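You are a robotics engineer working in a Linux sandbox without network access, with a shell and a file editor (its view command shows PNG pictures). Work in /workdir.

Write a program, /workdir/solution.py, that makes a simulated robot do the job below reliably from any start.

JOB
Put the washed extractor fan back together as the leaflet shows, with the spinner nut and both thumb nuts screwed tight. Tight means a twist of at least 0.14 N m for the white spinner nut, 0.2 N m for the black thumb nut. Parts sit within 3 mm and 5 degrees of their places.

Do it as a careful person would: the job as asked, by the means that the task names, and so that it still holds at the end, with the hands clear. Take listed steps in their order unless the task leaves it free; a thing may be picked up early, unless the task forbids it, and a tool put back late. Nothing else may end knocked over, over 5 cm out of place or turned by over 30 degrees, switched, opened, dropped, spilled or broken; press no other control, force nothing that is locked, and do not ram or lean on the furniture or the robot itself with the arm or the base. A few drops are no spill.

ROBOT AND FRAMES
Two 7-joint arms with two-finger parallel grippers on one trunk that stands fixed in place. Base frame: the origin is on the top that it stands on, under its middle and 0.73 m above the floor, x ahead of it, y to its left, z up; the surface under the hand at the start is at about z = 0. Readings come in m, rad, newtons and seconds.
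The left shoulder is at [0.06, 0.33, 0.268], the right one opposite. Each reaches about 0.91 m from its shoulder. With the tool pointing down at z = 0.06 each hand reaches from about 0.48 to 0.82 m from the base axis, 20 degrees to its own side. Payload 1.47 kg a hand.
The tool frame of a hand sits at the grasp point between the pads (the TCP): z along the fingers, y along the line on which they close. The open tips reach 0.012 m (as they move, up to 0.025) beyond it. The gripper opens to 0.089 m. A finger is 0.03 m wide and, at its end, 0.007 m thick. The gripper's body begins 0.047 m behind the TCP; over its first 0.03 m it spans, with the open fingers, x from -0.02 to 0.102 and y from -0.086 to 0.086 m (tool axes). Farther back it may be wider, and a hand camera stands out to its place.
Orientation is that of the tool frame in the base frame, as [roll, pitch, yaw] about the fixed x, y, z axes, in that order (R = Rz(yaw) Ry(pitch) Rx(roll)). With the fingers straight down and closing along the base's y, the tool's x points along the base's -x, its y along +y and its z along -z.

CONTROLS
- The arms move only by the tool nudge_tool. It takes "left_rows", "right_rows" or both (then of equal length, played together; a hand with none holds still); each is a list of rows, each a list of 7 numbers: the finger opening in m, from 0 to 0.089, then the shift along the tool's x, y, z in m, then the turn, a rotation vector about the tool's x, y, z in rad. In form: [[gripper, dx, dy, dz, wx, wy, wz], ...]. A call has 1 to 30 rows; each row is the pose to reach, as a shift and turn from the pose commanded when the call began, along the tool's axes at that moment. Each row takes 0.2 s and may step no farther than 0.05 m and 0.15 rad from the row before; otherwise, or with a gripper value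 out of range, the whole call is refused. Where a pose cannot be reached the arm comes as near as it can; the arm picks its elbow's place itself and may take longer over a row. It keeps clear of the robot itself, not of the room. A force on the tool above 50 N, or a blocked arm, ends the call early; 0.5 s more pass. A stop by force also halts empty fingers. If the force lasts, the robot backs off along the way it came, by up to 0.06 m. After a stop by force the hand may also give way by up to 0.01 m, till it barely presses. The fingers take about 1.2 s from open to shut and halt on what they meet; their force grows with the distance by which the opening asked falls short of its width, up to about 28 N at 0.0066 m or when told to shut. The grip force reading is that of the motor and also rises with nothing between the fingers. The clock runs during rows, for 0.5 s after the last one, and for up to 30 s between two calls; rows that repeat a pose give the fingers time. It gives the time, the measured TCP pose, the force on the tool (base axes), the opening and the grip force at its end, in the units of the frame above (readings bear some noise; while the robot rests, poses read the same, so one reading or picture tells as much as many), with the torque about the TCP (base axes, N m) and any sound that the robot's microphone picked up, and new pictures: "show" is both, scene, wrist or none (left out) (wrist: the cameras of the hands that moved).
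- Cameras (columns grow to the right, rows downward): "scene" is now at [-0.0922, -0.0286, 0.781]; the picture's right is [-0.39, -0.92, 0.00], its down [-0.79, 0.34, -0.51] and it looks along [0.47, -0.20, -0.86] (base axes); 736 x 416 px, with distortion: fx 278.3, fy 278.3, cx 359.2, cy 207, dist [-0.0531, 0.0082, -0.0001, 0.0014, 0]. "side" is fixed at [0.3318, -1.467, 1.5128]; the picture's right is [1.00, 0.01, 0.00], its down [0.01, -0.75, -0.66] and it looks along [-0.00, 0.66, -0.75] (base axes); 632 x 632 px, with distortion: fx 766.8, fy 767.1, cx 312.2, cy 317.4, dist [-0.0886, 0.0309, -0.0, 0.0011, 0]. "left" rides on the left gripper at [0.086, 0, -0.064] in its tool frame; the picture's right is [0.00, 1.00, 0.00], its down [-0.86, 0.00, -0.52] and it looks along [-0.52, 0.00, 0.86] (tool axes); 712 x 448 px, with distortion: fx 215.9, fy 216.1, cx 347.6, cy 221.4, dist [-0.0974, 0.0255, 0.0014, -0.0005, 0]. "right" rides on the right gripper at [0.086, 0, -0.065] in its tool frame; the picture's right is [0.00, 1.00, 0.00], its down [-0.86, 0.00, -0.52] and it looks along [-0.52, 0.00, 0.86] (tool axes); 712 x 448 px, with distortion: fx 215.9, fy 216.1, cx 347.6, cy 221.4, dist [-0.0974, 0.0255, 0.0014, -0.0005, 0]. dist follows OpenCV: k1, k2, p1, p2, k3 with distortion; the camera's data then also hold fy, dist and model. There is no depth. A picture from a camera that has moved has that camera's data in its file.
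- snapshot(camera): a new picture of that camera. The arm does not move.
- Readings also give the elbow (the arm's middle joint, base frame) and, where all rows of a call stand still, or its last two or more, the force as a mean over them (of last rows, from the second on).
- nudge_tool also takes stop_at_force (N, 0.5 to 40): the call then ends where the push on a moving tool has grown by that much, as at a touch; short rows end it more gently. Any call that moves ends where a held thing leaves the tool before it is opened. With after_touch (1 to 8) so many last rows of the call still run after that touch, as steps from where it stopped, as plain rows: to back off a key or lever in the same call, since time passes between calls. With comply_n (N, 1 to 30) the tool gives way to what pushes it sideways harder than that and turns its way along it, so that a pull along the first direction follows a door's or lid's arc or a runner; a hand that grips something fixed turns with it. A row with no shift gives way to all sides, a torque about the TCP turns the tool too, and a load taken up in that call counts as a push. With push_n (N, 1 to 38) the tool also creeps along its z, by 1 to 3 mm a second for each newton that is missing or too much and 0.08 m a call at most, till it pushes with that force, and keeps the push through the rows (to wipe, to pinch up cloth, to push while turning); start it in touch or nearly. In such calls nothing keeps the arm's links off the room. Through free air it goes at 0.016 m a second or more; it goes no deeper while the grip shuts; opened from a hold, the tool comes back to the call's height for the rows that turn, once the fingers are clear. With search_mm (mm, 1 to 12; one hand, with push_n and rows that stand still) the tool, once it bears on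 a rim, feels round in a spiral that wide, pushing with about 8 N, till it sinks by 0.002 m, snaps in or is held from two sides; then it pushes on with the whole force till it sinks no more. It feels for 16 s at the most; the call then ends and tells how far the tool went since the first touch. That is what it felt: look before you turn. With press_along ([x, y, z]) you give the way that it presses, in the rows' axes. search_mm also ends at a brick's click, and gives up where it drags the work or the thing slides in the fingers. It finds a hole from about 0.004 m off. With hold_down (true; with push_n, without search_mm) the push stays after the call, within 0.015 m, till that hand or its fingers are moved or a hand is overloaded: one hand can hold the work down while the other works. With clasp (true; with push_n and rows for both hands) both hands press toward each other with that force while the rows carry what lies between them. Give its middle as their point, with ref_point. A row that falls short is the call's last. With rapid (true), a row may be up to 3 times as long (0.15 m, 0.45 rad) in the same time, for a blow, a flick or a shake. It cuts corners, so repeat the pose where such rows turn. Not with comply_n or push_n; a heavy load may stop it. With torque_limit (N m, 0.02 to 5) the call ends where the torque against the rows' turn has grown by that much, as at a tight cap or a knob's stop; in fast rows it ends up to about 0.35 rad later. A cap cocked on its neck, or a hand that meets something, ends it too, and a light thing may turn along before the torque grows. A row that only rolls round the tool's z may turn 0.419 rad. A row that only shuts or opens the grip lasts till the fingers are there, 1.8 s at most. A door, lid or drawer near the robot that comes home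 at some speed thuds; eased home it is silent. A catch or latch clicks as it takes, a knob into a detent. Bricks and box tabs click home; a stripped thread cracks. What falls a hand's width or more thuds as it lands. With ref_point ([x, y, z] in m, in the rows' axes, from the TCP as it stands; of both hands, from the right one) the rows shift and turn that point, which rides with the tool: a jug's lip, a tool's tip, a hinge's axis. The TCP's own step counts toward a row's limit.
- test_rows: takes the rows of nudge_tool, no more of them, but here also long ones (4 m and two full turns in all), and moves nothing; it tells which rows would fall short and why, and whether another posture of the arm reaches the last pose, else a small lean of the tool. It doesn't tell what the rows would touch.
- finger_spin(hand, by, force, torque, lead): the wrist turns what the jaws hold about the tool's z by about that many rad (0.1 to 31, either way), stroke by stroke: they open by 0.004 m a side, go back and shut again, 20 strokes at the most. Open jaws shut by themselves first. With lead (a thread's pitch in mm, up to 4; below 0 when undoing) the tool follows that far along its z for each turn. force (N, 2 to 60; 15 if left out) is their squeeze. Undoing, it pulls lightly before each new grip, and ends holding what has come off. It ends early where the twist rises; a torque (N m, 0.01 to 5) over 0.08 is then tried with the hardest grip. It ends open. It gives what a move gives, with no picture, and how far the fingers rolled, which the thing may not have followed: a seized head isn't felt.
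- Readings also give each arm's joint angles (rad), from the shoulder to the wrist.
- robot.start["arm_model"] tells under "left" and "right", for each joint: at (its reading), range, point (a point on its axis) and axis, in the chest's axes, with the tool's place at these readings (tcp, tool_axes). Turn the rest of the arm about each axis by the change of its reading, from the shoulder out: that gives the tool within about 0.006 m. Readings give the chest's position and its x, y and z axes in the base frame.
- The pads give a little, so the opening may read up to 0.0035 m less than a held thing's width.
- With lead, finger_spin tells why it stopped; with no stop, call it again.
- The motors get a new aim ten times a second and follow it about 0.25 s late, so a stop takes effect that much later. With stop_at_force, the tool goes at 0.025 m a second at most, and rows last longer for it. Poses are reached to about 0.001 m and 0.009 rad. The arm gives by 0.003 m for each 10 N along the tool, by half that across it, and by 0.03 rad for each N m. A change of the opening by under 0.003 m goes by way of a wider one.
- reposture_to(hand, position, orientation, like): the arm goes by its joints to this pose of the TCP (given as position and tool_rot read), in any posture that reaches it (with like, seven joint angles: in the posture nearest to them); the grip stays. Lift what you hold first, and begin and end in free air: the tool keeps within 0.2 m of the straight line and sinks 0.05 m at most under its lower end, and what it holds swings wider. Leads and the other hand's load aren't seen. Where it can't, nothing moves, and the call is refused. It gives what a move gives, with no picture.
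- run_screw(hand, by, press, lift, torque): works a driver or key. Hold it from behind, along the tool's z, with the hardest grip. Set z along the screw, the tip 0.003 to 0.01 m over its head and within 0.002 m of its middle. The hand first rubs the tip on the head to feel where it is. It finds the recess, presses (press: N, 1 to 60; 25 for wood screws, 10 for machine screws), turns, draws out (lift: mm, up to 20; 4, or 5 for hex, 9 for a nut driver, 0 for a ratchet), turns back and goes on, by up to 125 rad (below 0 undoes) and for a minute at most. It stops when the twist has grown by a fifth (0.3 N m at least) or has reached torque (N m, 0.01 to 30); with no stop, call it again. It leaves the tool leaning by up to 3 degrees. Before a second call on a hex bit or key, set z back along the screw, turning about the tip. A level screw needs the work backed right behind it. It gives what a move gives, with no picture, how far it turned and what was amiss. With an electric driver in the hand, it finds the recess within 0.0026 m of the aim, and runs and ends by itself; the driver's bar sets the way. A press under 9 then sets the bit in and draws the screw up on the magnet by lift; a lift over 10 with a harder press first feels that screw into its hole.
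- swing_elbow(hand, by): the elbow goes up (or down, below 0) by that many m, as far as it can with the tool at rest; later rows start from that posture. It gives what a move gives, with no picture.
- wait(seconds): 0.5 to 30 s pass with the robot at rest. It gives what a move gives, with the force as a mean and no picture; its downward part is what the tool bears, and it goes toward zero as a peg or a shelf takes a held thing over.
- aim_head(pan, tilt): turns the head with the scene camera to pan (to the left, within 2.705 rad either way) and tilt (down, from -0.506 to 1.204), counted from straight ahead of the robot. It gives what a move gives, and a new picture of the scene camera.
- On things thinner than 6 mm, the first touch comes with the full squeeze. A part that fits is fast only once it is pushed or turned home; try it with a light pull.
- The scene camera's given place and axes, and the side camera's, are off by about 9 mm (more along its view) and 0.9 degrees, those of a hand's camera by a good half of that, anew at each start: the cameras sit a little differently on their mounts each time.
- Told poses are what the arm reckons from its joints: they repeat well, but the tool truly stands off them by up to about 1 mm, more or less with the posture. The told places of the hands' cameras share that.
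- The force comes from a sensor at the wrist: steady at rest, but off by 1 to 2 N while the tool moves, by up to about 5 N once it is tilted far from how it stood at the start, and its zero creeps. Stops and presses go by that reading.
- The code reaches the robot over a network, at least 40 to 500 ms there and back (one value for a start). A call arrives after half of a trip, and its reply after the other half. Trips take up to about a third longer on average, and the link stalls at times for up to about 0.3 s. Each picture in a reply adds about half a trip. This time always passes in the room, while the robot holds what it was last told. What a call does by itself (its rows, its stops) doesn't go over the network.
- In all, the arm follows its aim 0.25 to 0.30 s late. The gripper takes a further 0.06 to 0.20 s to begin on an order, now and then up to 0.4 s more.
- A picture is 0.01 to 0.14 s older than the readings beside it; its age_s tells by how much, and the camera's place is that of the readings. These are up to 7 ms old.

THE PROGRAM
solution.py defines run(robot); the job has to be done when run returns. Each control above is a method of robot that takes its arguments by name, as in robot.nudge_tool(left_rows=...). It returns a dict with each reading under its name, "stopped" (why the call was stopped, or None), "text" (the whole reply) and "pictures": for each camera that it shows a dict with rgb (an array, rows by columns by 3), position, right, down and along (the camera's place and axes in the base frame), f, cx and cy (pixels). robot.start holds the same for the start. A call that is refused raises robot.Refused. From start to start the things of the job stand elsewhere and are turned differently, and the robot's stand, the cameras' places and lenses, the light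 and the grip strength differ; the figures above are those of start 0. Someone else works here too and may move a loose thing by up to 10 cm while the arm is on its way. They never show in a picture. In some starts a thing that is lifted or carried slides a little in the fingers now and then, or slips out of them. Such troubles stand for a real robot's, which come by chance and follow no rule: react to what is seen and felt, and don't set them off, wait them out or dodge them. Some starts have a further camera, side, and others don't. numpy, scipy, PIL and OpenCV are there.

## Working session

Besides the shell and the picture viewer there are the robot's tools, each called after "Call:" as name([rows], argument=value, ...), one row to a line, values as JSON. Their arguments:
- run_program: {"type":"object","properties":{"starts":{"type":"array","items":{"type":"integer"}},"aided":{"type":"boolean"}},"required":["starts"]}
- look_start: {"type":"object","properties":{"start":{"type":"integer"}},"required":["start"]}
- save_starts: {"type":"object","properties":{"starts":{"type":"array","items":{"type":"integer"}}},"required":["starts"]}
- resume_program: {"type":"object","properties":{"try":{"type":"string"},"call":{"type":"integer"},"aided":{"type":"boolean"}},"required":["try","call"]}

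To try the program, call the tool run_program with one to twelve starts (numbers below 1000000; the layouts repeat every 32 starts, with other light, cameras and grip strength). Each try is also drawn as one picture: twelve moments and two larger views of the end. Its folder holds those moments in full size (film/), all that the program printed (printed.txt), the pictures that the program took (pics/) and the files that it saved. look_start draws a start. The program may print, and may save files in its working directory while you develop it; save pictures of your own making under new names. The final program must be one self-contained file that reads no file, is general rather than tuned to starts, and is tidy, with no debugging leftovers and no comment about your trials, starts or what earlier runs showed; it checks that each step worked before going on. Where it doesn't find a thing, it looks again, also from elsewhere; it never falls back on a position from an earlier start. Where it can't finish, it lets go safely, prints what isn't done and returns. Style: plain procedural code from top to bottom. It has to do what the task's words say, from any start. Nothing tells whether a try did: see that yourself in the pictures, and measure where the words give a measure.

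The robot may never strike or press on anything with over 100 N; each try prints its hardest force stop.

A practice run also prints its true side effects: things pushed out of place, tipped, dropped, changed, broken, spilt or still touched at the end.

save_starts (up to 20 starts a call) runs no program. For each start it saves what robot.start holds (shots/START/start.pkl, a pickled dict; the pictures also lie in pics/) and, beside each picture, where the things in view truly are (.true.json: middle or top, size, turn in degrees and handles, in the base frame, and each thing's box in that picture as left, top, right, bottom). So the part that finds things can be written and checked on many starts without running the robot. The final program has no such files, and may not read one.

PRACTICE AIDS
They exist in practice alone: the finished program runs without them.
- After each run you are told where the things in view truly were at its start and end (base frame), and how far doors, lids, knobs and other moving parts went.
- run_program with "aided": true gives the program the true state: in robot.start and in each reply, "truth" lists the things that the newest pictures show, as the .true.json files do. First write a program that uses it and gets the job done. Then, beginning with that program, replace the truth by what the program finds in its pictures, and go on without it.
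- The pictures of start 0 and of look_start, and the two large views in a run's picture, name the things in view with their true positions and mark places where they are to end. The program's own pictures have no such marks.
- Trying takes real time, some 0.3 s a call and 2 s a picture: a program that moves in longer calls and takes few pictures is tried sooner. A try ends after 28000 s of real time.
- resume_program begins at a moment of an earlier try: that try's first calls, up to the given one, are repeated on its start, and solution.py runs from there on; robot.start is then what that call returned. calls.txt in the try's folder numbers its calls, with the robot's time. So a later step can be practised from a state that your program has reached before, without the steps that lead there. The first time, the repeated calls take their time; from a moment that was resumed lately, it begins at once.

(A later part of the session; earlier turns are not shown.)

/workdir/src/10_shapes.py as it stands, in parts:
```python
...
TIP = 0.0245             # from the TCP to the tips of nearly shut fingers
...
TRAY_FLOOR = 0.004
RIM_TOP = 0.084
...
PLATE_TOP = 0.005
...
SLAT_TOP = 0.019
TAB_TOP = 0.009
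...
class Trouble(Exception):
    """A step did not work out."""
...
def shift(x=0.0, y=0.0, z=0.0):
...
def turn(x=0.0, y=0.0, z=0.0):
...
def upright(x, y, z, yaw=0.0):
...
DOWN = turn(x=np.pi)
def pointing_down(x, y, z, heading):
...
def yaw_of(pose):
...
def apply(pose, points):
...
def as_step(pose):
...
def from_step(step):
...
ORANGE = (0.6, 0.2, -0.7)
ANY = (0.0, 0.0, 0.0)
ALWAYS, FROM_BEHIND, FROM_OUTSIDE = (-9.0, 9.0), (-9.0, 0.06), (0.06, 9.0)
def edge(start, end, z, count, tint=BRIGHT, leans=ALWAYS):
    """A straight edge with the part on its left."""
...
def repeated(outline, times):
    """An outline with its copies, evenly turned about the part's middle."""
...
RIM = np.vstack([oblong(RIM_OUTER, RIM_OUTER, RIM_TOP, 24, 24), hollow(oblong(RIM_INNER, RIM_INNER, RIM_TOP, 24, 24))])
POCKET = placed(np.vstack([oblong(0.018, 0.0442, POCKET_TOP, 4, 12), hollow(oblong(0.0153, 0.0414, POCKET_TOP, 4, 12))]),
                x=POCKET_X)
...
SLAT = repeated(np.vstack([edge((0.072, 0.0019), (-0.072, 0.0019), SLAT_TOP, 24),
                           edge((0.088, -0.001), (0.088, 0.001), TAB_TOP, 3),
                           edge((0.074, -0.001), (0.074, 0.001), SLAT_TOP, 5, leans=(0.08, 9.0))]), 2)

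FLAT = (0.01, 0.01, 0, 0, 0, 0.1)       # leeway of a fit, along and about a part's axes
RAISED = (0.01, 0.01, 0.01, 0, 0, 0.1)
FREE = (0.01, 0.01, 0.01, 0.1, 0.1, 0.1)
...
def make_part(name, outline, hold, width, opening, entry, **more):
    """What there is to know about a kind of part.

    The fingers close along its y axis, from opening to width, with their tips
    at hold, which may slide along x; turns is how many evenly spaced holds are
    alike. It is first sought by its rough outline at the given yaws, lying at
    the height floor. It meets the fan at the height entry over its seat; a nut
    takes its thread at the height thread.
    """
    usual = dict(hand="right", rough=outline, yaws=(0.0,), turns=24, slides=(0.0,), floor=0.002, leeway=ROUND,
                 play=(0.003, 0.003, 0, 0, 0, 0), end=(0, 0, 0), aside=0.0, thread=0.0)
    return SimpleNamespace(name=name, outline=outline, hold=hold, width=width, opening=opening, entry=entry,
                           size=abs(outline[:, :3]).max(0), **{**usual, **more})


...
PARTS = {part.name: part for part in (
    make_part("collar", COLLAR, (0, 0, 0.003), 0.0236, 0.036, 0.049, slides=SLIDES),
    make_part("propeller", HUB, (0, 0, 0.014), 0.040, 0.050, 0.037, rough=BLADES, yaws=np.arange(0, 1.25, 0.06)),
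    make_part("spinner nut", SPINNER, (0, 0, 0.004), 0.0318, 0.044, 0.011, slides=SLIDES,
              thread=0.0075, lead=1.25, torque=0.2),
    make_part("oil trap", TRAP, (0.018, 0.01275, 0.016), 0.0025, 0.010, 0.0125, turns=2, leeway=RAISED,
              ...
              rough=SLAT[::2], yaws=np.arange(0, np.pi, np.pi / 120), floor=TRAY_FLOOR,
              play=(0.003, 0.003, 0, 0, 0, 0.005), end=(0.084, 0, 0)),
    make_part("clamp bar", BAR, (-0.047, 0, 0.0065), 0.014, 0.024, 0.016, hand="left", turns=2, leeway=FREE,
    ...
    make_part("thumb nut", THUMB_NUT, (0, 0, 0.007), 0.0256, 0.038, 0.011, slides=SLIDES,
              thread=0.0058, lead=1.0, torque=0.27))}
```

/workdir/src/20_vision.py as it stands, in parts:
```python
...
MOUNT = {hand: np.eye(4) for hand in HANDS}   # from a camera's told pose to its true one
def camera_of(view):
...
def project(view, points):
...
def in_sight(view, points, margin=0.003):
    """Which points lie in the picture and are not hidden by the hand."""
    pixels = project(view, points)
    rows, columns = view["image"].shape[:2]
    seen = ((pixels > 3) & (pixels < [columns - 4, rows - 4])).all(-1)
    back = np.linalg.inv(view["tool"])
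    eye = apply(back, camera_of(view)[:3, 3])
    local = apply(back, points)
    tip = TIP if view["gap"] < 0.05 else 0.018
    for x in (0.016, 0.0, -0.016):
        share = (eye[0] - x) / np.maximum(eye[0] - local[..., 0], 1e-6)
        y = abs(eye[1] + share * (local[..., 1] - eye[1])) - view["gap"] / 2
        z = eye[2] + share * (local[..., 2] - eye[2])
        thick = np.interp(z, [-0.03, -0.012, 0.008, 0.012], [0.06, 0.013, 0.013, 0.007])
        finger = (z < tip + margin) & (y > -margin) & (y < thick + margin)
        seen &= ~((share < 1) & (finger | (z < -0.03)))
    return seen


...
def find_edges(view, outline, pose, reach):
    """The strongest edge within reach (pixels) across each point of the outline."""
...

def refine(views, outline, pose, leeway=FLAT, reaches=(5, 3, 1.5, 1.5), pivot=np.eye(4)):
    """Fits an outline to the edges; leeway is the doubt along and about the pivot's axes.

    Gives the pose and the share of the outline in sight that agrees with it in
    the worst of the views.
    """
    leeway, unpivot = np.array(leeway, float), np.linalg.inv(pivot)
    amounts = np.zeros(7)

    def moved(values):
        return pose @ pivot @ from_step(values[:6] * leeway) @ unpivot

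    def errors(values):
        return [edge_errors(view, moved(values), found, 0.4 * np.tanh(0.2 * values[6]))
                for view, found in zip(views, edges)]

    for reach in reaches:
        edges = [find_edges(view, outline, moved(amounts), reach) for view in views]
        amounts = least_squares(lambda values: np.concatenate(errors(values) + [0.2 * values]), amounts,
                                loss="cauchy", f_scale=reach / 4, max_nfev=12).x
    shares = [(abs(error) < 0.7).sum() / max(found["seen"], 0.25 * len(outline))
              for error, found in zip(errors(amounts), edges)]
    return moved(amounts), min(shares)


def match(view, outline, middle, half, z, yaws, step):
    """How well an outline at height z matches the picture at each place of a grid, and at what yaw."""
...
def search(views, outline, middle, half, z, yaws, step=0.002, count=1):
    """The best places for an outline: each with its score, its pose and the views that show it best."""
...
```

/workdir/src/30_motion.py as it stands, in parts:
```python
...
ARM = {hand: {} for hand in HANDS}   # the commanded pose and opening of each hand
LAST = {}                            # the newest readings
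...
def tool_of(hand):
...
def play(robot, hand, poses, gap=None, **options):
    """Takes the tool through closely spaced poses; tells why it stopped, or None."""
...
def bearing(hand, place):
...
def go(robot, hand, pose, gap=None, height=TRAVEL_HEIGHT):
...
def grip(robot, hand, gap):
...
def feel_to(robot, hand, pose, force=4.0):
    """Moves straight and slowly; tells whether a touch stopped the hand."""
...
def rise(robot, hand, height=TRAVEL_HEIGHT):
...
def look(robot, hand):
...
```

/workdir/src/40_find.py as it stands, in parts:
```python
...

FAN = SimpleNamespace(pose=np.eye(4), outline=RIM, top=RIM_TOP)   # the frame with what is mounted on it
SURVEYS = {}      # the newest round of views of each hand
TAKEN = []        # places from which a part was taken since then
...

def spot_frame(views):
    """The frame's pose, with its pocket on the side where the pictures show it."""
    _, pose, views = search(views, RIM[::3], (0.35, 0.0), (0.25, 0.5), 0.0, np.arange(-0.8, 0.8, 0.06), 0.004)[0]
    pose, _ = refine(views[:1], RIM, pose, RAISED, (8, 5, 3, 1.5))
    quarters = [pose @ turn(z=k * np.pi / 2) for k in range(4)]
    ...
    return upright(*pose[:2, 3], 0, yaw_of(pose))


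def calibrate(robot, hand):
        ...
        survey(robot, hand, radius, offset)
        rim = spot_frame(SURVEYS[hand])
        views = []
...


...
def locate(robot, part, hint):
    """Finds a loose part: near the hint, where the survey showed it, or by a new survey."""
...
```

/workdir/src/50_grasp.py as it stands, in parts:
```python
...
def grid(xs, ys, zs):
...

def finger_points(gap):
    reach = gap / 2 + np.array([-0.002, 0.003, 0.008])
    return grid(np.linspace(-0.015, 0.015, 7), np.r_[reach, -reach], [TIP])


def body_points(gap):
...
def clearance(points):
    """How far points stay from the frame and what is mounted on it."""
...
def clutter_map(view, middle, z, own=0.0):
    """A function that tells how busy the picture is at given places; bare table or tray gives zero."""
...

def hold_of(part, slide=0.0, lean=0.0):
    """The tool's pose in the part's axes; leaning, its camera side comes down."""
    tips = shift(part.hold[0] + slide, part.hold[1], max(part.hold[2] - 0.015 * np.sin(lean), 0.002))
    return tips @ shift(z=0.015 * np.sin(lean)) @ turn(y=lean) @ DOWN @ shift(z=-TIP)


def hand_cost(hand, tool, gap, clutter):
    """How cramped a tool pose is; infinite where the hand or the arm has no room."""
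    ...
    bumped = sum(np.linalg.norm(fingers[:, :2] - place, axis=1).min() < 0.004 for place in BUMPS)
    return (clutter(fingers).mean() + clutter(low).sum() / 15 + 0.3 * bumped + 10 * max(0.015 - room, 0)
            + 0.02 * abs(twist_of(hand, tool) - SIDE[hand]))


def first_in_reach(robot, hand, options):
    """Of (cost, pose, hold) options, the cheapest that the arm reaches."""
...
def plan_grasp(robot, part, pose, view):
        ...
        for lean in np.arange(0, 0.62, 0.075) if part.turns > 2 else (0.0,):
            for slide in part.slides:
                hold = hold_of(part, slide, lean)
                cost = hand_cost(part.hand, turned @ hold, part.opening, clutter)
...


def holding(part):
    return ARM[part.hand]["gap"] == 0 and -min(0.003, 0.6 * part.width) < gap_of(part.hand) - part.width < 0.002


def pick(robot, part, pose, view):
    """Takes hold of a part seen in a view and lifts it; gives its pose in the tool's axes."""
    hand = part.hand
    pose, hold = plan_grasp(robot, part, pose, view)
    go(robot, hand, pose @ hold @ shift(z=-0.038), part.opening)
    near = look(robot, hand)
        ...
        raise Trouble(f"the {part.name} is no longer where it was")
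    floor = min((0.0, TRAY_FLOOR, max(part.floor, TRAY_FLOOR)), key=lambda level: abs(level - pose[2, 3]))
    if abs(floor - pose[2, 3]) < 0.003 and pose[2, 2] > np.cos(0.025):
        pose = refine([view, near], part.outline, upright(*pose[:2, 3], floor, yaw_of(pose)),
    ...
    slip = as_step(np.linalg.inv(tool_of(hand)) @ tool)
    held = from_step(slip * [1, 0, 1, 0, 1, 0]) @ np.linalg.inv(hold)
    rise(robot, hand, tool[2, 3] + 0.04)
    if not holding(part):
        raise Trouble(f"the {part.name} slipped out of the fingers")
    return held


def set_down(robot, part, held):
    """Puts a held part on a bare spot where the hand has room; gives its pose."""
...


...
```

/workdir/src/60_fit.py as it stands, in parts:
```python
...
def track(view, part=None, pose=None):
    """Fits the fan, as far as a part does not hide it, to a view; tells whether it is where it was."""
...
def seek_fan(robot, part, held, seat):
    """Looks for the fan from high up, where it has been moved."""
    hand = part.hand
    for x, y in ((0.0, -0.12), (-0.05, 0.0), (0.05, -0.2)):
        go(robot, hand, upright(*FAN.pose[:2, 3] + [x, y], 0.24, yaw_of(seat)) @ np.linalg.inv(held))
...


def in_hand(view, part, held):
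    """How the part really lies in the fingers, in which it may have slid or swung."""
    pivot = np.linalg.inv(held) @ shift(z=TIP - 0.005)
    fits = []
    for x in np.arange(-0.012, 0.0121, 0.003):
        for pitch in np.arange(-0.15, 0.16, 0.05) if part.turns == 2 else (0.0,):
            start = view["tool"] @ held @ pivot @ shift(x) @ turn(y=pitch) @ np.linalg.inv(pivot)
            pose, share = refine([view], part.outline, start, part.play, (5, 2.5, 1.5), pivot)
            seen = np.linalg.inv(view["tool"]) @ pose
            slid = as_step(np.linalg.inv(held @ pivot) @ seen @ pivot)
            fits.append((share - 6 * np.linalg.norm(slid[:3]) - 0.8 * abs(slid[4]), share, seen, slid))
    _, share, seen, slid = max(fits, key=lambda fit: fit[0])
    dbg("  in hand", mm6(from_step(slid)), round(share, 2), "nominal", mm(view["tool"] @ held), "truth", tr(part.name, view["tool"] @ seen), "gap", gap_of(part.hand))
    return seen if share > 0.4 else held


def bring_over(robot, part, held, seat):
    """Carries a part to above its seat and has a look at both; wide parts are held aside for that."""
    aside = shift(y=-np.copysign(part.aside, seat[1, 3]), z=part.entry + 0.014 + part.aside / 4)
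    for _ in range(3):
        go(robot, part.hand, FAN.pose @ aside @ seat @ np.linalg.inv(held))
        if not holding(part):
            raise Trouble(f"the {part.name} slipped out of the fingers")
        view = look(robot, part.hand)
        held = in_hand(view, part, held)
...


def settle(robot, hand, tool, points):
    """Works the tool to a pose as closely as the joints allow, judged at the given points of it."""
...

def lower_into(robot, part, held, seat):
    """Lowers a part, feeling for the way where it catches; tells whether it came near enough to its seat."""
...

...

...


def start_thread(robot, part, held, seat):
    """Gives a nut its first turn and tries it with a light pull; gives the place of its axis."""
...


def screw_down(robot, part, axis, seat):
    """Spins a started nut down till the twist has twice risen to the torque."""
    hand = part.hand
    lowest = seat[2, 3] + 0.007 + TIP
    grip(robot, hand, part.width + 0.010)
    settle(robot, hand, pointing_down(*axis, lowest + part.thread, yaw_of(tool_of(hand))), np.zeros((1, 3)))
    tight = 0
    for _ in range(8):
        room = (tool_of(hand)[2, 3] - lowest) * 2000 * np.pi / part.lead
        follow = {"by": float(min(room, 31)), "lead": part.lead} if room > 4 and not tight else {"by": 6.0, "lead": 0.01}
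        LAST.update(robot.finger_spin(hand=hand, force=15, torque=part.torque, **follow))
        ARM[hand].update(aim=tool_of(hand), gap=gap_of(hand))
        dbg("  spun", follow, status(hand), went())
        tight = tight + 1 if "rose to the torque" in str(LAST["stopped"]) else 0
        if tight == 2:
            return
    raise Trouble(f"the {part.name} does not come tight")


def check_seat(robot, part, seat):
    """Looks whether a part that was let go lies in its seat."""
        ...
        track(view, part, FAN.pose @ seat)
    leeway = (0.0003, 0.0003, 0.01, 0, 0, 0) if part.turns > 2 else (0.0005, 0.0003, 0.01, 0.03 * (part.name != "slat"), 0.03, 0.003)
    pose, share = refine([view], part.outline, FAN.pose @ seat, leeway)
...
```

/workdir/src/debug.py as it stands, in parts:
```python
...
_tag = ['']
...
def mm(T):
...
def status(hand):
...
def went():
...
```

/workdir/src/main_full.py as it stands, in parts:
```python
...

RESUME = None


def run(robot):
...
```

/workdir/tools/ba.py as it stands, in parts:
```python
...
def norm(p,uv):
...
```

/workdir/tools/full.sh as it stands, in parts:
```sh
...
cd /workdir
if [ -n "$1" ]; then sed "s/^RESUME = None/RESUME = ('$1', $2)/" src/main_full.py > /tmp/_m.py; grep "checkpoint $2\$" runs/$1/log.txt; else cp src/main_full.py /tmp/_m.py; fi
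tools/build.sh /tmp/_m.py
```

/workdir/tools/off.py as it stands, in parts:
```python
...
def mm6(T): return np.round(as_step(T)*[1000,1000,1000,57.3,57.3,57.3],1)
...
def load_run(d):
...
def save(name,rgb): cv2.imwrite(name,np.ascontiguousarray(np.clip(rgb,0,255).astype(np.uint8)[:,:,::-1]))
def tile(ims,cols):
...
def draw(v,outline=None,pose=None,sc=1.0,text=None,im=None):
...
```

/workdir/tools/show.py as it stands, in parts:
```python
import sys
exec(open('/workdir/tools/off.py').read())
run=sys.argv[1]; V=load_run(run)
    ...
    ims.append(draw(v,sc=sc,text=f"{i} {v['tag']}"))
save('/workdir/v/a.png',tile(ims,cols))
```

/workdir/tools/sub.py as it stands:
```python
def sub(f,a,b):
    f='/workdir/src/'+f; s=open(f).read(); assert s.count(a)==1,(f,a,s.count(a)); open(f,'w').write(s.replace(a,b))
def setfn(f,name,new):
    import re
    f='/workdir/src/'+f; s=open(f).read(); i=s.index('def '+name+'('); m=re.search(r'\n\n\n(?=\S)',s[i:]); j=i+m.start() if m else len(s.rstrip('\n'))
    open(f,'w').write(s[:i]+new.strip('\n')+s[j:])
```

```bash
cd /workdir && cat > /tmp/t1.py <<'EOF'
exec(open('/workdir/tools/off.py').read())
ims=[]
for run,idx in (('026_start4',(31,47)),('027_start12',(74,86,93,97))):
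    V=load_run(run)
    for i in idx:
        v=V[i]; MOUNT[v['hand']]=v['mount']; P=v['tool']@np.linalg.inv(hold_of(PARTS['slat']))
        c=project(v,apply(P,[0,0,.019])).astype(int)
        O=np.vstack([SLAT,repeated(edge((0.074, -0.001), (0.074, 0.001), TAB_TOP, 2),2)])
        ims.append(draw(v,O,P,sc=3.5)[int(60*3.5):int(410*3.5),int((c[0]-35)*3.5):int((c[0]+35)*3.5)])
save('/workdir/v/a.png',tile(ims,6))
EOF
python3 /tmp/t1.py
```

```text
(no output)
```

View /workdir/v/a.png

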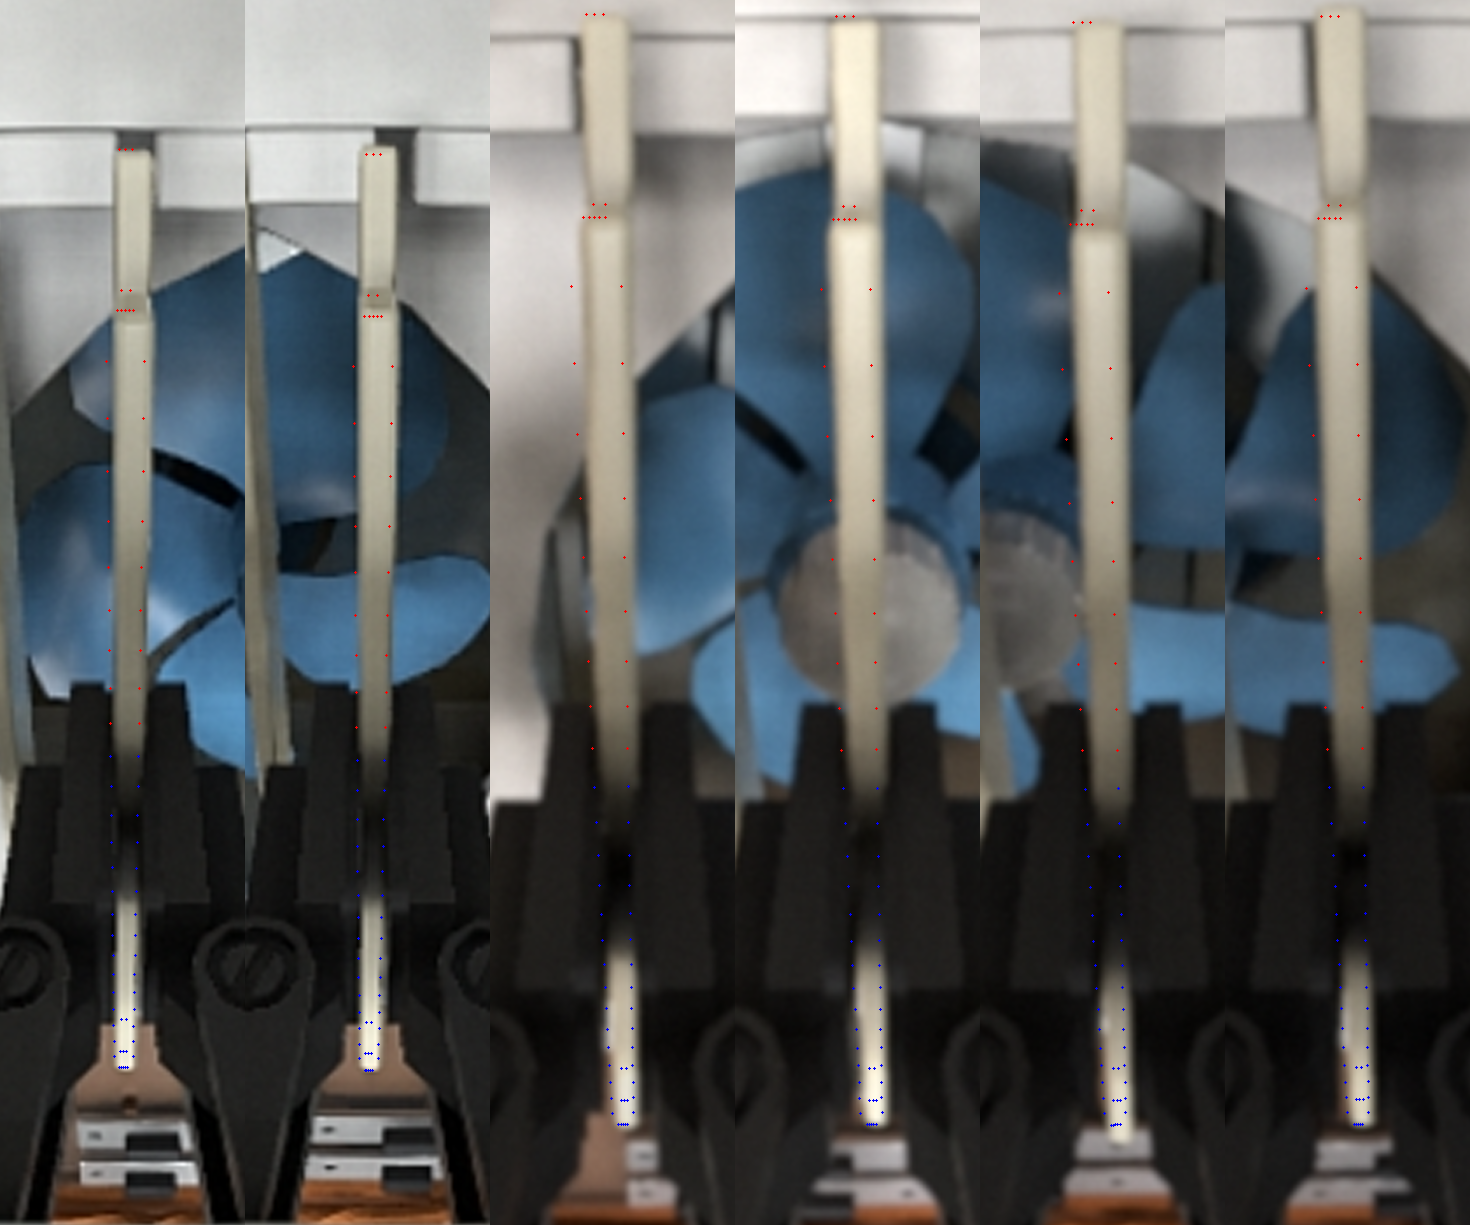

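```bash
cd /workdir && cat > /tmp/ed.py <<'EOF'
exec(open('/workdir/tools/sub.py').read())
sub('10_shapes.py','''ANY = (0.0, 0.0, 0.0)''','''CREAM = (0.5, 0.5, -1.0)
ANY = (0.0, 0.0, 0.0)''')
sub('10_shapes.py','''
FLAT = (''','''HELD_SLAT = np.vstack([
    edge((0.070, 0.0019), (0.03, 0.0019), SLAT_TOP, 6, CREAM), edge((0.03, -0.0019), (0.070, -0.0019), SLAT_TOP, 6, CREAM),
    edge((-0.055, 0.0019), (-0.07, 0.0019), SLAT_TOP, 2), edge((-0.07, -0.0019), (-0.055, -0.0019), SLAT_TOP, 2),
    edge((0.088, -0.001), (0.088, 0.001), TAB_TOP, 8, CREAM),
    edge((0.0737, -0.001), (0.0737, 0.001), SLAT_TOP, 4, leans=(0.08, 9.0)),
    edge((-0.074, 0.0007), (-0.074, -0.0007), SLAT_TOP, 8)])

FLAT = (''')
sub('10_shapes.py','rough=outline, yaws','rough=outline, gripped=outline, yaws')
sub('10_shapes.py','play=(0.003, 0.003, 0, 0, 0, 0.005), end=(0.084','gripped=HELD_SLAT, play=(0.003, 0.003, 0.001, 0, 0.01, 0.005), end=(0.084')
sub('20_vision.py','(finger | (z < -0.03))','(finger | (z < -0.03) & (y > 0) | (z < -0.06))')
sub('60_fit.py','refine([view], part.outline, start, part.play, (5, 2.5, 1.5), pivot)','refine([view], part.gripped, start, part.play, (8, 4, 2, 1.5), pivot)')
EOF
python3 /tmp/ed.py; cat > /tmp/t1.py <<'EOF'
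exec(open('/workdir/tools/off.py').read())
import re,time
def tr(*a): return ''
def gap_of(h): return 0
def dbg(*a): global last; last=a
rng=np.random.default_rng(0)
names=sys.argv[1].split(',')
for run in sys.argv[2:]:
    V=load_run(run); print(run)
    for l in open(glob.glob(f'/workdir/runs/{run}*/log.txt')[0]):
        m=re.match(r'\[\d+ c\d+ v(\d+)\]\s+in hand.*nominal \[([^\]]*)\] truth (.*) gap',l)
        if not m: continue
        v=V[int(m[1])]; MOUNT[v['hand']]=v['mount']; part=PARTS[v['tag']]
        if not any(n in part.name for n in names): continue
        n=np.array(m[2].split(),float); P=upright(*n[:3]/1000,np.radians(n[3]))
        held=np.linalg.inv(v['tool'])@P
        s0=in_hand(v,part,held); out=f"{m[1]} {v['tag']} {last[1]} {last[2]} |"
        pivot=np.linalg.inv(s0) @ shift(z=TIP - 0.005)
        for k in range(3):
            d=from_step([rng.uniform(-.011,.011),0,rng.uniform(-.003,.003)*(part.turns==2),0,rng.uniform(-.13,.13)*(part.turns==2),0])
            s=in_hand(v,part,s0@pivot@d@np.linalg.inv(pivot)); out+=f" {mm6(np.linalg.inv(s0@pivot)@s@pivot)[[0,2,4]]} {last[2]}"
        print(out)
EOF
python3 /tmp/t1.py slat,panel 026_start4 027_start12 027_start19 | sed 's/  */ /g' | cut -c1-200
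```

```text
026_start4
23 panel [-0.2 -0.8 0.5 -0.1 -0.3 -0.1] 0.75 | [ 0. 0. -0.] 0.73 [-0. 0. 0.] 0.73 [-0. 0. 0.] 0.73
27 slat [ 0.8 0.9 -0.3 -0. -0.2 -0.3] 0.92 | [ 0.5 -9.5 -7.2] 0.9 [ 0. -2. -0.9] 0.88 [0. 1.5 0.7] 0.92
31 slat [ 0.3 0.4 -1.3 0. 1.8 0.2] 1.0 | [-0. -0.3 -0.2] 1.0 [0. 0.1 0. ] 1.0 [-0. -0.7 -0.3] 0.96
35 slat [ 1.1 -0.2 -1.2 0. -0.3 0.3] 0.96 | [0. 0.9 0.4] 0.96 [ 0. -4.5 -2.1] 1.0 [ 0. -4.7 -2.2] 1.0
39 slat [ 0.2 0.6 -2.3 0. -0.2 -0.2] 0.96 | [0. 1.6 0.8] 0.96 [0. 0.1 0.1] 1.0 [-0. -3.1 -1.5] 0.96
43 slat [ 0.7 0.2 -0.9 -0. -0.5 -0. ] 0.88 | [-0. -1.7 -0.8] 0.92 [-0. -3. -1.4] 0.92 [ 0.1 -7.8 -3.6] 0.92
47 slat [ 0.8 0.3 -5.5 0. -2.3 0.2] 1.0 | [-0. -1.9 -0.9] 1.0 [ 0.2 -7. -6.3] 1.0 [ 0.1 -6.6 -5.7] 1.0
51 slat [ 0.3 -0.1 -0. 0. -0. 0.3] 0.88 | [ 0.1 -1.8 1.3] 0.92 [ 0.1 -4.5 -2.1] 0.96 [ 0. -4.5 -2.1] 0.96
027_start12
70 panel [ 0.1 0.4 0. -0.4 -0.4 0. ] 0.78 | [-0. 0. -0.] 0.77 [-0. -0. 0.] 0.78 [-0. 0. -0.] 0.78
74 slat [ 5.9 0.9 -1.3 0. 3.2 0.2] 0.5 | [ 8.4 -2.9 -1.2] 0.67 [ 9.2 -1.3 0.6] 0.67 [10.3 -0.4 3. ] 0.67
78 slat [11.8 0.6 -2.4 0. 3.3 0.1] 0.83 | [ 0.5 -4.4 -4.2] 0.92 [2. 3.4 4. ] 0.92 [-8. 2.6 2.1] 0.92
82 slat [11.8 1.3 -3.1 0. 3.1 0.1] 0.92 | [1. 0.6 1.2] 0.92 [0.8 1.9 2.1] 0.92 [-1.2 3.4 3.3] 0.92
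86 slat [12. 1. -5.7 0. 0.2 -0.1] 0.92 | [-12.6 -3.2 -3.3] 0.9 [-11.9 -11.8 -9.7] 0.9 [3.1 5.8 5.9] 0.83
93 slat [ 12.6 1.6 -12.3 0. -2.6 -0. ] 0.75 | [ 0.9 0.5 -0.2] 0.83 [2.8 4.4 3.9] 0.83 [0.4 0.8 1.5] 0.83
97 slat [12. 0.8 -5.8 0. 0. 0.1] 0.83 | [ 3.2 -5.7 -5.3] 0.75 [ 1.3 -0.1 0.9] 0.75 [ 1.2 -1. -0.1] 0.75
102 slat [ 1.2 1. -1. 0. 3.1 0.1] 0.42 | [-1.9 1.9 1.9] 0.38 [12.7 -2.2 -1.9] 0.5 [0.3 0.4 0.7] 0.42
027_start19
45 panel [ 9.6 -0.4 0.8 -0.3 1. 1.7] 0.43 | [ 1.2 -2.5 -7.6] 0.68 [ 3. -1.7 3.9] 0.43 [ 1.5 -2.6 -7.5] 0.46
47 panel [10. -0.5 -0.9 0.1 -6.5 0.3] 0.71 | [ 0. -0. 0.] 0.71 [-0. -0. -0.] 0.71 [-0. -0. -0.] 0.71
49 panel [10.3 0.3 -1.5 0.3 -6.2 0.4] 0.72 | [ 0. -0. -0.] 0.72 [ 0. -0. -0.] 0.72 [ 0. 0. -0.] 0.72
51 panel [10.2 -0.3 -1. 0. -6.4 0.2] 0.72 | [-0. -0. -0.] 0.74 [ 0.2 -0.4 0.2] 0.72 [-0. 0. -0.] 0.72
53 panel [10.3 0.4 -0.6 0.1 -6.2 0.3] 0.72 | [ 0.1 -0. -0. ] 0.74 [ 0. 0. -0.] 0.74 [ 0. 0. -0.] 0.74
```

```bash
cd /workdir && cat > /tmp/ed.py <<'EOF'
exec(open('/workdir/tools/sub.py').read())
sub('10_shapes.py','gripped=HELD_SLAT, play=(0.003, 0.003, 0.001, 0, 0.01, 0.005)','gripped=HELD_SLAT, play=(0.003, 0.003, 0.002, 0, 0, 0.005)')
sub('20_vision.py','reaches=(5, 3, 1.5, 1.5), pivot=np.eye(4)):','reaches=(5, 3, 1.5, 1.5), pivot=np.eye(4), least=0):')
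sub('20_vision.py','max(found["seen"], 0.25 * len(outline))','max(found["seen"], 0.25 * len(outline), least)')
sub('20_vision.py','''    Gives the pose and the share of the outline in sight that agrees with it in
    the worst of the views.''','''    Gives the pose and the share of the outline in sight, counted as so many
    points at least, that agrees with it in the worst of the views.''')
setfn('60_fit.py','in_hand','''
def in_hand(view, part, held):
    """How the part really lies in the fingers, and whether that is sure enough to go on with."""
    pivot = np.linalg.inv(held) @ shift(z=TIP - 0.005)
    least = find_edges(view, part.gripped, view["tool"] @ held, 2)["seen"]
    swings = [(0, 0)]
    if part.play[4]:
        swings += [(roll, pitch) for roll in {0, 4 * part.play[3]} for pitch in np.arange(-0.15, 0.16, 0.05)]
    fits = []
    for roll, pitch in swings:
        for x in np.arange(-0.012, 0.0121, 0.003):
            start = view["tool"] @ held @ pivot @ shift(x) @ turn(roll, pitch) @ np.linalg.inv(pivot)
            pose, share = refine([view], part.gripped, start, part.play, (6, 3, 1.5, 1.5), pivot, least)
            slid = as_step(np.linalg.inv(view["tool"] @ held @ pivot) @ pose @ pivot)
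            fits.append((share - 6 * np.linalg.norm(slid[:3]) - 0.8 * abs(slid[4]), share, pose, slid))
        merit, share, pose, slid = max(fits, key=lambda fit: fit[0])
        if merit > 0.7:
            break
    sure = share > 0.45 and (part.play[4] > 0 or abs(slid[0]) < 0.004 and abs(slid[2]) < 0.003)
    if part.name == "slat":
        sure = sure and refine([view], HELD_SLAT[-8:], pose, np.zeros(6), (2,))[1] > 0.5
    dbg("  in hand", mm6(from_step(slid)), round(share, 2), sure, "nominal", mm(view["tool"] @ held), "truth", tr(part.name, pose), "gap", gap_of(part.hand))
    return np.linalg.inv(view["tool"]) @ pose if share > 0.45 else held, sure
''')
setfn('60_fit.py','bring_over','''
def bring_over(robot, part, seat, wary):
    """Carries a part to above its seat and has a look at both; wide parts are held aside for that."""
    arm = ARM[part.hand]
    aside = shift(y=-np.copysign(part.aside, seat[1, 3]), z=part.entry + 0.018 + part.aside / 3)
    for _ in range(3):
        go(robot, part.hand, FAN.pose @ aside @ seat @ np.linalg.inv(arm["held"]))
        expect_held(part)
        view = look(robot, part.hand)
        arm["held"], sure = in_hand(view, part, arm["held"])
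        if track(view, part, view["tool"] @ arm["held"]):
            if wary and not sure:
                raise Trouble(f"the {part.name} has slid in the fingers")
            return
        seek_fan(robot, part, arm["held"], seat)
    raise Trouble("the fan does not stay put")
''')
setfn('60_fit.py','lower_into','''
def lower_into(robot, part, seat):
    """Lowers a part, feeling for the way where it catches; tells whether it came near enough to its seat."""
    hand, held, enough = part.hand, ARM[part.hand]["held"], part.thread + 0.002

    def above():
        return (tool_of(hand) @ held)[2, 3] - seat[2, 3]

    def press(rows, **options):
        down = [float(v) for v in -ARM[hand]["aim"][2, :3]]
        play(robot, hand, [ARM[hand]["aim"]] * rows, press_along=down, **options)
        expect_held(part)

    settle(robot, hand, shift(z=part.entry + 0.008) @ seat @ np.linalg.inv(held),
           apply(held, np.outer([1, -1], part.end)))
    searches = [2.0, 3.5]
    force = 3.0
    while searches:
        feel_to(robot, hand, shift(z=-above() - 0.002) @ ARM[hand]["aim"], force)
        dbg("  lowered", round(above() * 1000, 1), status(hand))
        expect_held(part)
        while searches and above() > enough:
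            before = above()
            press(6, push_n=4)
            dbg("  pushed", round(above() * 1000, 1), status(hand))
            if above() > max(before - 0.0015, enough):
                press(3, push_n=6, search_mm=searches.pop(0))
                dbg("  searched", round(above() * 1000, 1), status(hand), went()[:90])
            if enough + 0.006 < above() < before - 0.0015:
                force = 5.0
                break
        if above() <= enough:
            return True
    return False
''')
sub('60_fit.py','def start_thread(robot, part, held, seat):','def start_thread(robot, part, seat):')
sub('60_fit.py','''    hand = part.hand
    axis = shift(''','''    hand, held = part.hand, ARM[part.hand]["held"]
    axis = shift(''')
setfn('60_fit.py','screw_down','''
def screw_down(robot, part, axis, seat):
    """Spins a started nut down till the twist has twice risen to the torque."""
    hand = part.hand
    grip(robot, hand, part.width + 0.010)
    settle(robot, hand, pointing_down(*axis, seat[2, 3] + part.spin_at + TIP, yaw_of(tool_of(hand))), np.zeros((1, 3)))
    tight = 0
    if NOSPIN and part.name == "thumb nut": return
    for _ in range(8):
        LAST.update(robot.finger_spin(hand=hand, by=31, force=15, torque=part.torque, lead=0.01))
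        ARM[hand].update(aim=tool_of(hand), gap=gap_of(hand))
        dbg("  spun", status(hand), went())
        tight = tight + 1 if "rose to the torque" in str(LAST["stopped"]) else 0
        if tight == 2:
            return
    raise Trouble(f"the {part.name} does not come tight")
''')
sub('10_shapes.py','thread=0.0075, lead=1.25, torque=0.2','thread=0.0075, spin_at=0.004, torque=0.2')
sub('10_shapes.py','thread=0.0058, lead=1.0, torque=0.27','thread=0.0058, spin_at=0.008, torque=0.27')
sub('60_fit.py','leeway = (0.0003, 0.0003, 0.01, 0, 0, 0) if','leeway = (0, 0, 0.01, 0, 0, 0) if')
setfn('60_fit.py','install','''
def square_slat(robot, part):
    """Stands the held slat on the panel's margin and takes a new grip on it there."""
    hand, hold = part.hand, hold_of(part)
    pose = FAN.pose @ upright(0.1, 0, RIM_TOP + PLATE_TOP, -np.pi / 2)
    go(robot, hand, shift(z=0.03) @ pose @ np.linalg.inv(ARM[hand]["held"]))
    feel_to(robot, hand, pose @ hold @ shift(x=(np.linalg.inv(pose) @ tool_of(hand))[0, 3]), 3.0)
    expect_held(part)
    grip(robot, hand, 0.008)
    feel_to(robot, hand, pose @ hold)
    grip(robot, hand, 0.0)
    ARM[hand]["held"] = np.linalg.inv(hold)
    dbg("  squared", status(hand))


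def install(robot, name, seat):
    """Fetches a part and fits it at a seat that is given in the frame's axes."""
    part, hint, doubts = PARTS[name], None, 0
    hand = part.hand
    _tag[0] = name
    for attempt in range(7):
        try:
            dbg("INSTALL", name, attempt)
            if holding(part) and name == "slat":
                square_slat(robot, part)
            elif holding(part):
                hint = set_down(robot, part)
            if not holding(part):
                pick(robot, part, *locate(robot, part, hint))
            if ARM[hand]["held"][2, 2] > -0.998:
                continue
            doubts += 1
            bring_over(robot, part, seat, doubts % 2)
            place = FAN.pose @ seat
            if not lower_into(robot, part, place) and not part.thread:
                raise Trouble(f"the {part.name} does not go into its place")
            if part.thread:
                screw_down(robot, part, start_thread(robot, part, place), place)
            else:
                grip(robot, hand, part.opening)
            return check_seat(robot, part, seat)
        except Trouble as trouble:
            print(f"{trouble}; trying again")
            hint = tool_of(hand) @ shift(z=TIP)
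            dbg("TROUBLE", trouble, status(hand))
            rise(robot, hand)
            look(robot, hand)
            dbg("  then", tr(name))
            if "not to be found" in str(trouble) and attempt >= 1: break
    if DEV_SKIP and name != "panel" and not holding(part): return
    raise Trouble(f"the {name} is not in place")
''')
# ---- grasp
setfn('50_grasp.py','finger_points','''
def finger_points(gap):
    reach = gap / 2 + np.array([-0.002, 0.003, 0.008])
    return grid(np.linspace(-0.016, 0.016, 7), np.r_[reach, -reach], [TIP, TIP - 0.015])
''')
setfn('50_grasp.py','hold_of','''
def hold_of(part, slide=0.0, lean=0.0):
    """The tool's pose in the part's axes; leaning, its camera side comes down and grips with that corner."""
    drop = 0.015 * np.sin(lean)
    tips = shift(part.hold[0] + slide - drop, part.hold[1], max(part.hold[2], 0.002 + drop))
    return tips @ turn(y=lean) @ DOWN @ shift(z=-TIP)
''')
sub('50_grasp.py','''return (clutter(fingers).mean() + clutter(low)''','''return (clutter(fingers).mean() + 0.3 * clutter(fingers).max() + clutter(low)''')
sub('50_grasp.py','''            for slide in part.slides:
''','''            for slide in part.slides if lean < 0.2 else [slide for slide in part.slides if slide <= 0]:
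''')
setfn('50_grasp.py','holding','''
def holding(part):
    return ARM[part.hand]["gap"] == 0 and -min(0.007, 0.6 * part.width) < gap_of(part.hand) - part.width < 0.003


def expect_held(part):
    if not holding(part):
        raise Trouble(f"the {part.name} slipped out of the fingers")
''')
sub('50_grasp.py','''lifts it; gives its pose in the tool's axes."""''','''lifts it."""''')
sub('50_grasp.py','''    floor = min((0.0, TRAY_FLOOR, max(part.floor, TRAY_FLOOR)), key=lambda level: abs(level - pose[2, 3]))
    if abs(floor - pose[2, 3]) < 0.003 and''','''    floor = part.floor if part.floor >= TRAY_FLOOR else TRAY_FLOOR * (pose[2, 3] > part.floor)
    if abs(floor - pose[2, 3]) < (0.003 if part.leeway == FREE else 0.005) and''')
sub('50_grasp.py','''    held = from_step(slip * [1, 0, 1, 0, 1, 0]) @ np.linalg.inv(hold)
    rise(robot, hand, tool[2, 3] + 0.04)
    if not holding(part):
        raise Trouble(f"the {part.name} slipped out of the fingers")
    return held
''','''    ARM[hand]["held"] = from_step(slip * [1, 0, 1, 0, 1, 0]) @ np.linalg.inv(hold)
    rise(robot, hand, tool[2, 3] + 0.04)
    expect_held(part)
''')
s=open('/workdir/src/50_grasp.py').read()
s=s[:s.index('def set_down(')]+'''def bare_spot(robot, part, held):
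    """A pose for a round part on a bare spot where the hand has room."""
    hand = part.hand
    angle, _ = bearing(hand, tool_of(hand)[:3, 3])
    options = []
    for view in SURVEYS[hand]:
        middle = camera_of(view)[:2, 3]
        clutter = clutter_map(view, middle, 0.004)
        for place in middle + grid(np.arange(-0.14, 0.15, 0.02), np.arange(-0.14, 0.15, 0.02), [0])[:, :2]:
            azimuth, radius = bearing(hand, place)
            if not 0.21 < radius < 0.4 or place[0] < 0.05:
                continue
            pose = upright(*place, part.floor, azimuth)
            around = apply(pose, grid(np.linspace(-0.036, 0.036, 7), np.linspace(-0.036, 0.036, 7), [0.02]))
            if clearance(around) < 0.04:
                continue
            for turned in (pose, pose @ turn(z=1.2), pose @ turn(z=-1.2)):
                options.append((3 * clutter(around).mean() + 0.05 * abs(azimuth - angle)
                                + hand_cost(hand, turned @ np.linalg.inv(held), part.opening, clutter),
                                turned, np.linalg.inv(held)))
    return first_in_reach(robot, hand, options)[0]


def set_down(robot, part):
    """Puts a held part back; one that needed a leaning hold goes to where it does not. Gives its pose."""
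    hand, held = part.hand, ARM[part.hand]["held"]
    pose = bare_spot(robot, part, held) if part.turns > 2 and held[2, 2] > -0.998 else TAKEN[-1]
    tool = pose @ np.linalg.inv(held)
    go(robot, hand, shift(z=0.03) @ tool)
    feel_to(robot, hand, shift(z=-0.004) @ tool, 3.0)
    dbg("  set down", mm(tool_of(hand) @ held), status(hand))
    grip(robot, hand, part.opening)
    rise(robot, hand)
    return pose
'''
open('/workdir/src/50_grasp.py','w').write(s)
# ---- frame: keep the known way round
setfn('40_find.py','spot_frame','''
def spot_frame(views, known):
    """The frame's pose, turned as it is known to be or with its pocket where the pictures show it."""
    _, pose, views = search(views, RIM[::3], (0.35, 0.0), (0.25, 0.5), 0.0, np.arange(-0.8, 0.8, 0.06), 0.004)[0]
    pose, _ = refine(views[:1], RIM, pose, RAISED, (8, 5, 3, 1.5))
    quarters = [pose @ turn(z=k * np.pi / 2) for k in range(4)]
    if known is None:
        pose = max(quarters, key=lambda one: max(refine([view], POCKET, one, FLAT, (4, 2))[1] for view in views))
    else:
        pose = max(quarters, key=lambda one: one[:2, 0] @ known[:2, 0])
    return upright(*pose[:2, 3], 0, yaw_of(pose))
''')
sub('40_find.py','spot_frame(SURVEYS[hand])','spot_frame(SURVEYS[hand], FAN.pose)')
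sub('40_find.py','SimpleNamespace(pose=np.eye(4),','SimpleNamespace(pose=None,')
sub('main_full.py','RESUME = None','RESUME = None\nNOSPIN = True\nDEV_SKIP = True')
EOF
python3 /tmp/ed.py; sed -i 's/s0=in_hand(v,part,held);/s0,_=in_hand(v,part,held);/; s/s=in_hand(v,part,s0@pivot/s,_=in_hand(v,part,s0@pivot/; s/{last\[2\]}/{last[2]} {last[3]}/g' /tmp/t1.py; cp /tmp/t1.py tools/t_inhand.py; python3 /tmp/t1.py slat,panel,nut,collar,bar,prop,trap 026_start4 027_start12 027_start19 | sed 's/  */ /g' | cut -c1-200; tools/full.sh
```

```text
026_start4
2 spinner nut [-3.6 0.7 0. -0. 0. 0. ] 0.63 True | [0. 0. 0.] 0.61 True [-0. -0. 0.] 0.63 False [0. 0. 0.] 0.61 True
6 oil trap [-2.7 -0.4 0. 0. 0.3 0.1] 0.91 True | [ 1.5 -1.5 -5. ] 0.81 True [ 0. -0. -0.] 0.83 True [-0.1 0.1 0.1] 0.97 True
7 oil trap [ 0. 0. 0.2 -0. 0.7 0.1] 0.97 True | [ 1.6 -1.5 -5. ] 0.97 True [-0.1 0.1 0.1] 0.97 True [-0. 0.1 0. ] 0.97 True
8 oil trap [-0.1 -0. -0.1 0. 0.9 -0.1] 0.97 True | [14.6 -0.1 -1.6] 0.8 True [ 1.6 -1.6 -5.1] 0.91 True [ 1.5 -1.4 -5. ] 0.91 True
9 oil trap [-0.2 -0.2 0.5 0. 0.7 0.1] 0.97 True | [-0.1 0.2 0.1] 0.97 True [-0.1 0.1 0. ] 0.97 True [ 0. -0. -0.] 0.94 True
23 panel [-0.2 -0.8 0.5 -0.1 -0.3 -0.1] 0.72 True | [-0. 0. 0.] 0.73 True [ 0. -0. -0.] 0.7 True [-0. 0. 0.] 0.69 True
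27 slat [ 0.8 0.9 0.1 -0. 0. -0.3] 0.92 False | [ 0. -1.6 -0.7] 0.92 False [ 0.4 -8.1 -6.7] 0.85 False [ 0.4 -13.6 -6.1] 0.79 False
31 slat [ 0.2 0.5 -4.9 0. 0. 0.2] 0.96 False | [0.3 5.1 2.6] 1.0 False [-0.1 -4.1 -2. ] 0.96 False [1.3 5.2 6.4] 0.79 False
35 slat [ 1.1 -0.2 -0.6 -0. -0. 0.3] 0.96 False | [-0. 0.1 -0. ] 0.96 False [1. 3.2 7.4] 0.79 False [0.2 8.3 3.8] 0.79 False
39 slat [ 0.2 0.6 -2.1 0. -0. -0.2] 0.96 False | [0.4 8.8 4.3] 0.83 False [0.3 6.5 3.1] 0.83 False [0.3 7.1 3.4] 0.83 False
43 slat [ 0.7 0.2 -0.1 -0. -0. -0. ] 0.88 False | [ 0.4 -12. -7.2] 0.9 False [3.4 1.9 6.8] 0.67 False [ 0.6 12.2 5.8] 0.71 False
47 slat [ 0.8 0.5 -0.4 0. -0. 0. ] 0.96 False | [ 0.2 -8.6 -4. ] 1.0 False [ 0.1 -7.5 -3.5] 1.0 False [0.8 1.2 6.4] 0.83 False
51 slat [ 0.3 -0.1 -0. 0. -0. 0.3] 0.88 False | [0.1 3.4 1.7] 0.88 False [ 0.7 -15.9 -7.2] 0.92 False [0.8 0.9 6.4] 0.75 False
55 clamp bar [-0.3 -1. -0.8 0.1 0.8 0.1] 0.82 True | [-0. 0. -0.1] 0.78 True [-0.1 0. -0.1] 0.84 True [ 0.2 -0.9 -0.6] 0.82 True
027_start12
20 collar [-0.2 -0.2 0. -0. -0. -0. ] 0.54 True | [ 0. 0. -0.] 0.54 False [ 0. 0. -0.] 0.54 False [ 0. 0. -0.] 0.58 False
24 propeller [-1.1 0.3 0. 0. 0. 0. ] 0.67 True | [0.1 0. 0. ] 0.7 True [0.1 0. 0. ] 0.65 False [0. 0. 0.] 0.67 True
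28 spinner nut [-2.2 -0.7 0. 0. -0. -0. ] 0.57 True | [-0. 0. 0.] 0.57 True [-0. 0. 0.] 0.58 False [-0. 0. 0.] 0.58 False
56 oil trap [ 0.3 -1.9 -0.9 -0.1 -1.4 1.1] 0.72 True | [ 0.2 -0.2 -0.1] 0.69 True [ 0.1 -0.1 -0.1] 0.69 True [ 0.1 -0.1 -0. ] 0.72 True
70 panel [ 0.1 0.4 -0. -0.4 -0.4 0. ] 0.75 True | [ 0. 0. -0.] 0.75 True [ 0. 0. -0.] 0.78 True [ 0. 0. -0.] 0.75 True
74 slat [ 0.8 0.9 -4.7 0. 0. 0.1] 0.38 False | [10.9 -1.1 -4.7] 0.45 False [ 1.6 -3.2 2.5] 0.46 False [10.1 2.6 3.7] 0.4 False
78 slat [ 1. 0.5 -5.9 -0. 0. 0.2] 0.67 False | [ 2.3 -4.2 -5.3] 0.6 False [ 1.1 -4.2 -5. ] 0.6 False [0.3 0.9 0.9] 0.67 False
82 slat [ 0.8 1.5 -5. 0. -0. -0.1] 0.67 False | [ 0.2 -0.1 0.4] 0.67 False [2.9 6. 7.2] 0.67 False [1.5 3.7 4.1] 0.67 False
86 slat [ 0. 0.6 0.7 0. 0. -0. ] 0.71 False | [-0.5 -9.7 -2.7] 0.9 False [ -0.2 -11.1 -4.5] 0.75 False [-0.4 0.4 6.9] 0.71 False
93 slat [ 0.8 1.2 -8. -0. 0. 0.3] 0.54 False | [1.6 2.1 3.6] 0.58 False [-7.1 -0.7 -6.5] 0.38 False [-0.7 -0.1 -1.6] 0.58 False
97 slat [ 0.8 0.9 -6.2 0. -0. 0. ] 0.58 False | [2.5 5.7 6.1] 0.62 False [ 0.2 -5.1 -5.6] 0.55 False [2.2 5.2 5.5] 0.62 False
102 slat [ 0.3 1.1 -3.1 0. -0. -0. ] 0.46 False | [ 2.9 -0. -5. ] 0.3 False [ 3.8 -1.1 3.1] 0.42 False [-0.9 0. 4.3] 0.42 False
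106 clamp bar [-0.1 0.5 0.3 -0.1 -0.6 0. ] 0.85 True | [-0.1 0.4 0. ] 0.76 True [-0.1 0.1 0. ] 0.87 True [-0.1 0.3 -0. ] 0.84 True
110 clamp bar [ 0.1 0.9 0.5 -0.1 -0.3 0.1] 0.8 True | [ 0. -0.1 -0.1] 0.8 True [-0.1 -0.1 -0.3] 0.73 True [-0. -0. -0.1] 0.78 True
114 thumb nut [-0.7 -1.9 0. -0. -0. -0. ] 0.6 True | [ 0. -0. -0.] 0.53 False [ 0. -0. -0.] 0.6 True [ 0. -0. -0.] 0.6 False
118 thumb nut [-0.7 -1. 0. -0. 0. -0. ] 0.59 True | [-0. -0. 0.] 0.62 True [-0.1 -0. 0. ] 0.62 True [-0.1 -0. 0. ] 0.64 False
027_start19
16 collar [-0.4 -0.4 0. 0. -0. 0. ] 0.86 True | [0. 0. 0.] 0.86 False [ 0. -0. 0.] 0.82 False [-0. -0. 0.] 0.86 False
20 propeller [-1.6 -0.2 0. 0. 0. -0. ] 0.72 True | [-0.1 0. 0. ] 0.72 False [-0.1 0. 0. ] 0.72 False [ 0. -0. 0.] 0.72 False
24 spinner nut [-1.5 0.1 -0. 0. 0. -0. ] 0.6 True | [-0. 0. -0.] 0.61 True [-0. 0. -0.] 0.63 False [-0. -0. -0.] 0.61 True
31 oil trap [-0.6 0.1 -0.7 -0. -0.8 0.4] 0.79 True | [-0.1 0.2 0.1] 0.79 True [-0.4 1.3 -2.3] 0.79 True [-0.1 0.2 0.1] 0.79 True
45 panel [10.7 -0.1 -0.5 2.8 -6.6 0.2] 0.62 True | [ 0. -0. 0.] 0.64 True [0. 0. 0.] 0.61 True [-0.1 0.3 -0.1] 0.72 True
47 panel [10.1 -0.5 -1. 0.1 -6.5 0.3] 0.51 True | [-0.2 0.3 -0.1] 0.51 True [-0. 0.1 -0. ] 0.5 True [-0. 0. -0.] 0.53 True
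49 panel [10.3 0.3 -1.4 0.3 -6.2 0.4] 0.55 True | [ 0. 0. -0.] 0.72 True [ 0. -0. -0.] 0.72 True [ 0.1 -0. 0. ] 0.72 True
51 panel [10.3 -0.3 -1. 0.1 -6.3 0.2] 0.54 True | [-0. -0. -0.] 0.57 True [-0. 0. -0.] 0.72 True [ 0.2 -0.4 0.1] 0.74 True
53 panel [10.3 0.4 -0.6 0.1 -6.2 0.3] 0.56 True | [0. 0. 0.] 0.71 True [ 0. -0. 0.] 0.58 True [ 0. -0. -0.] 0.66 True
```

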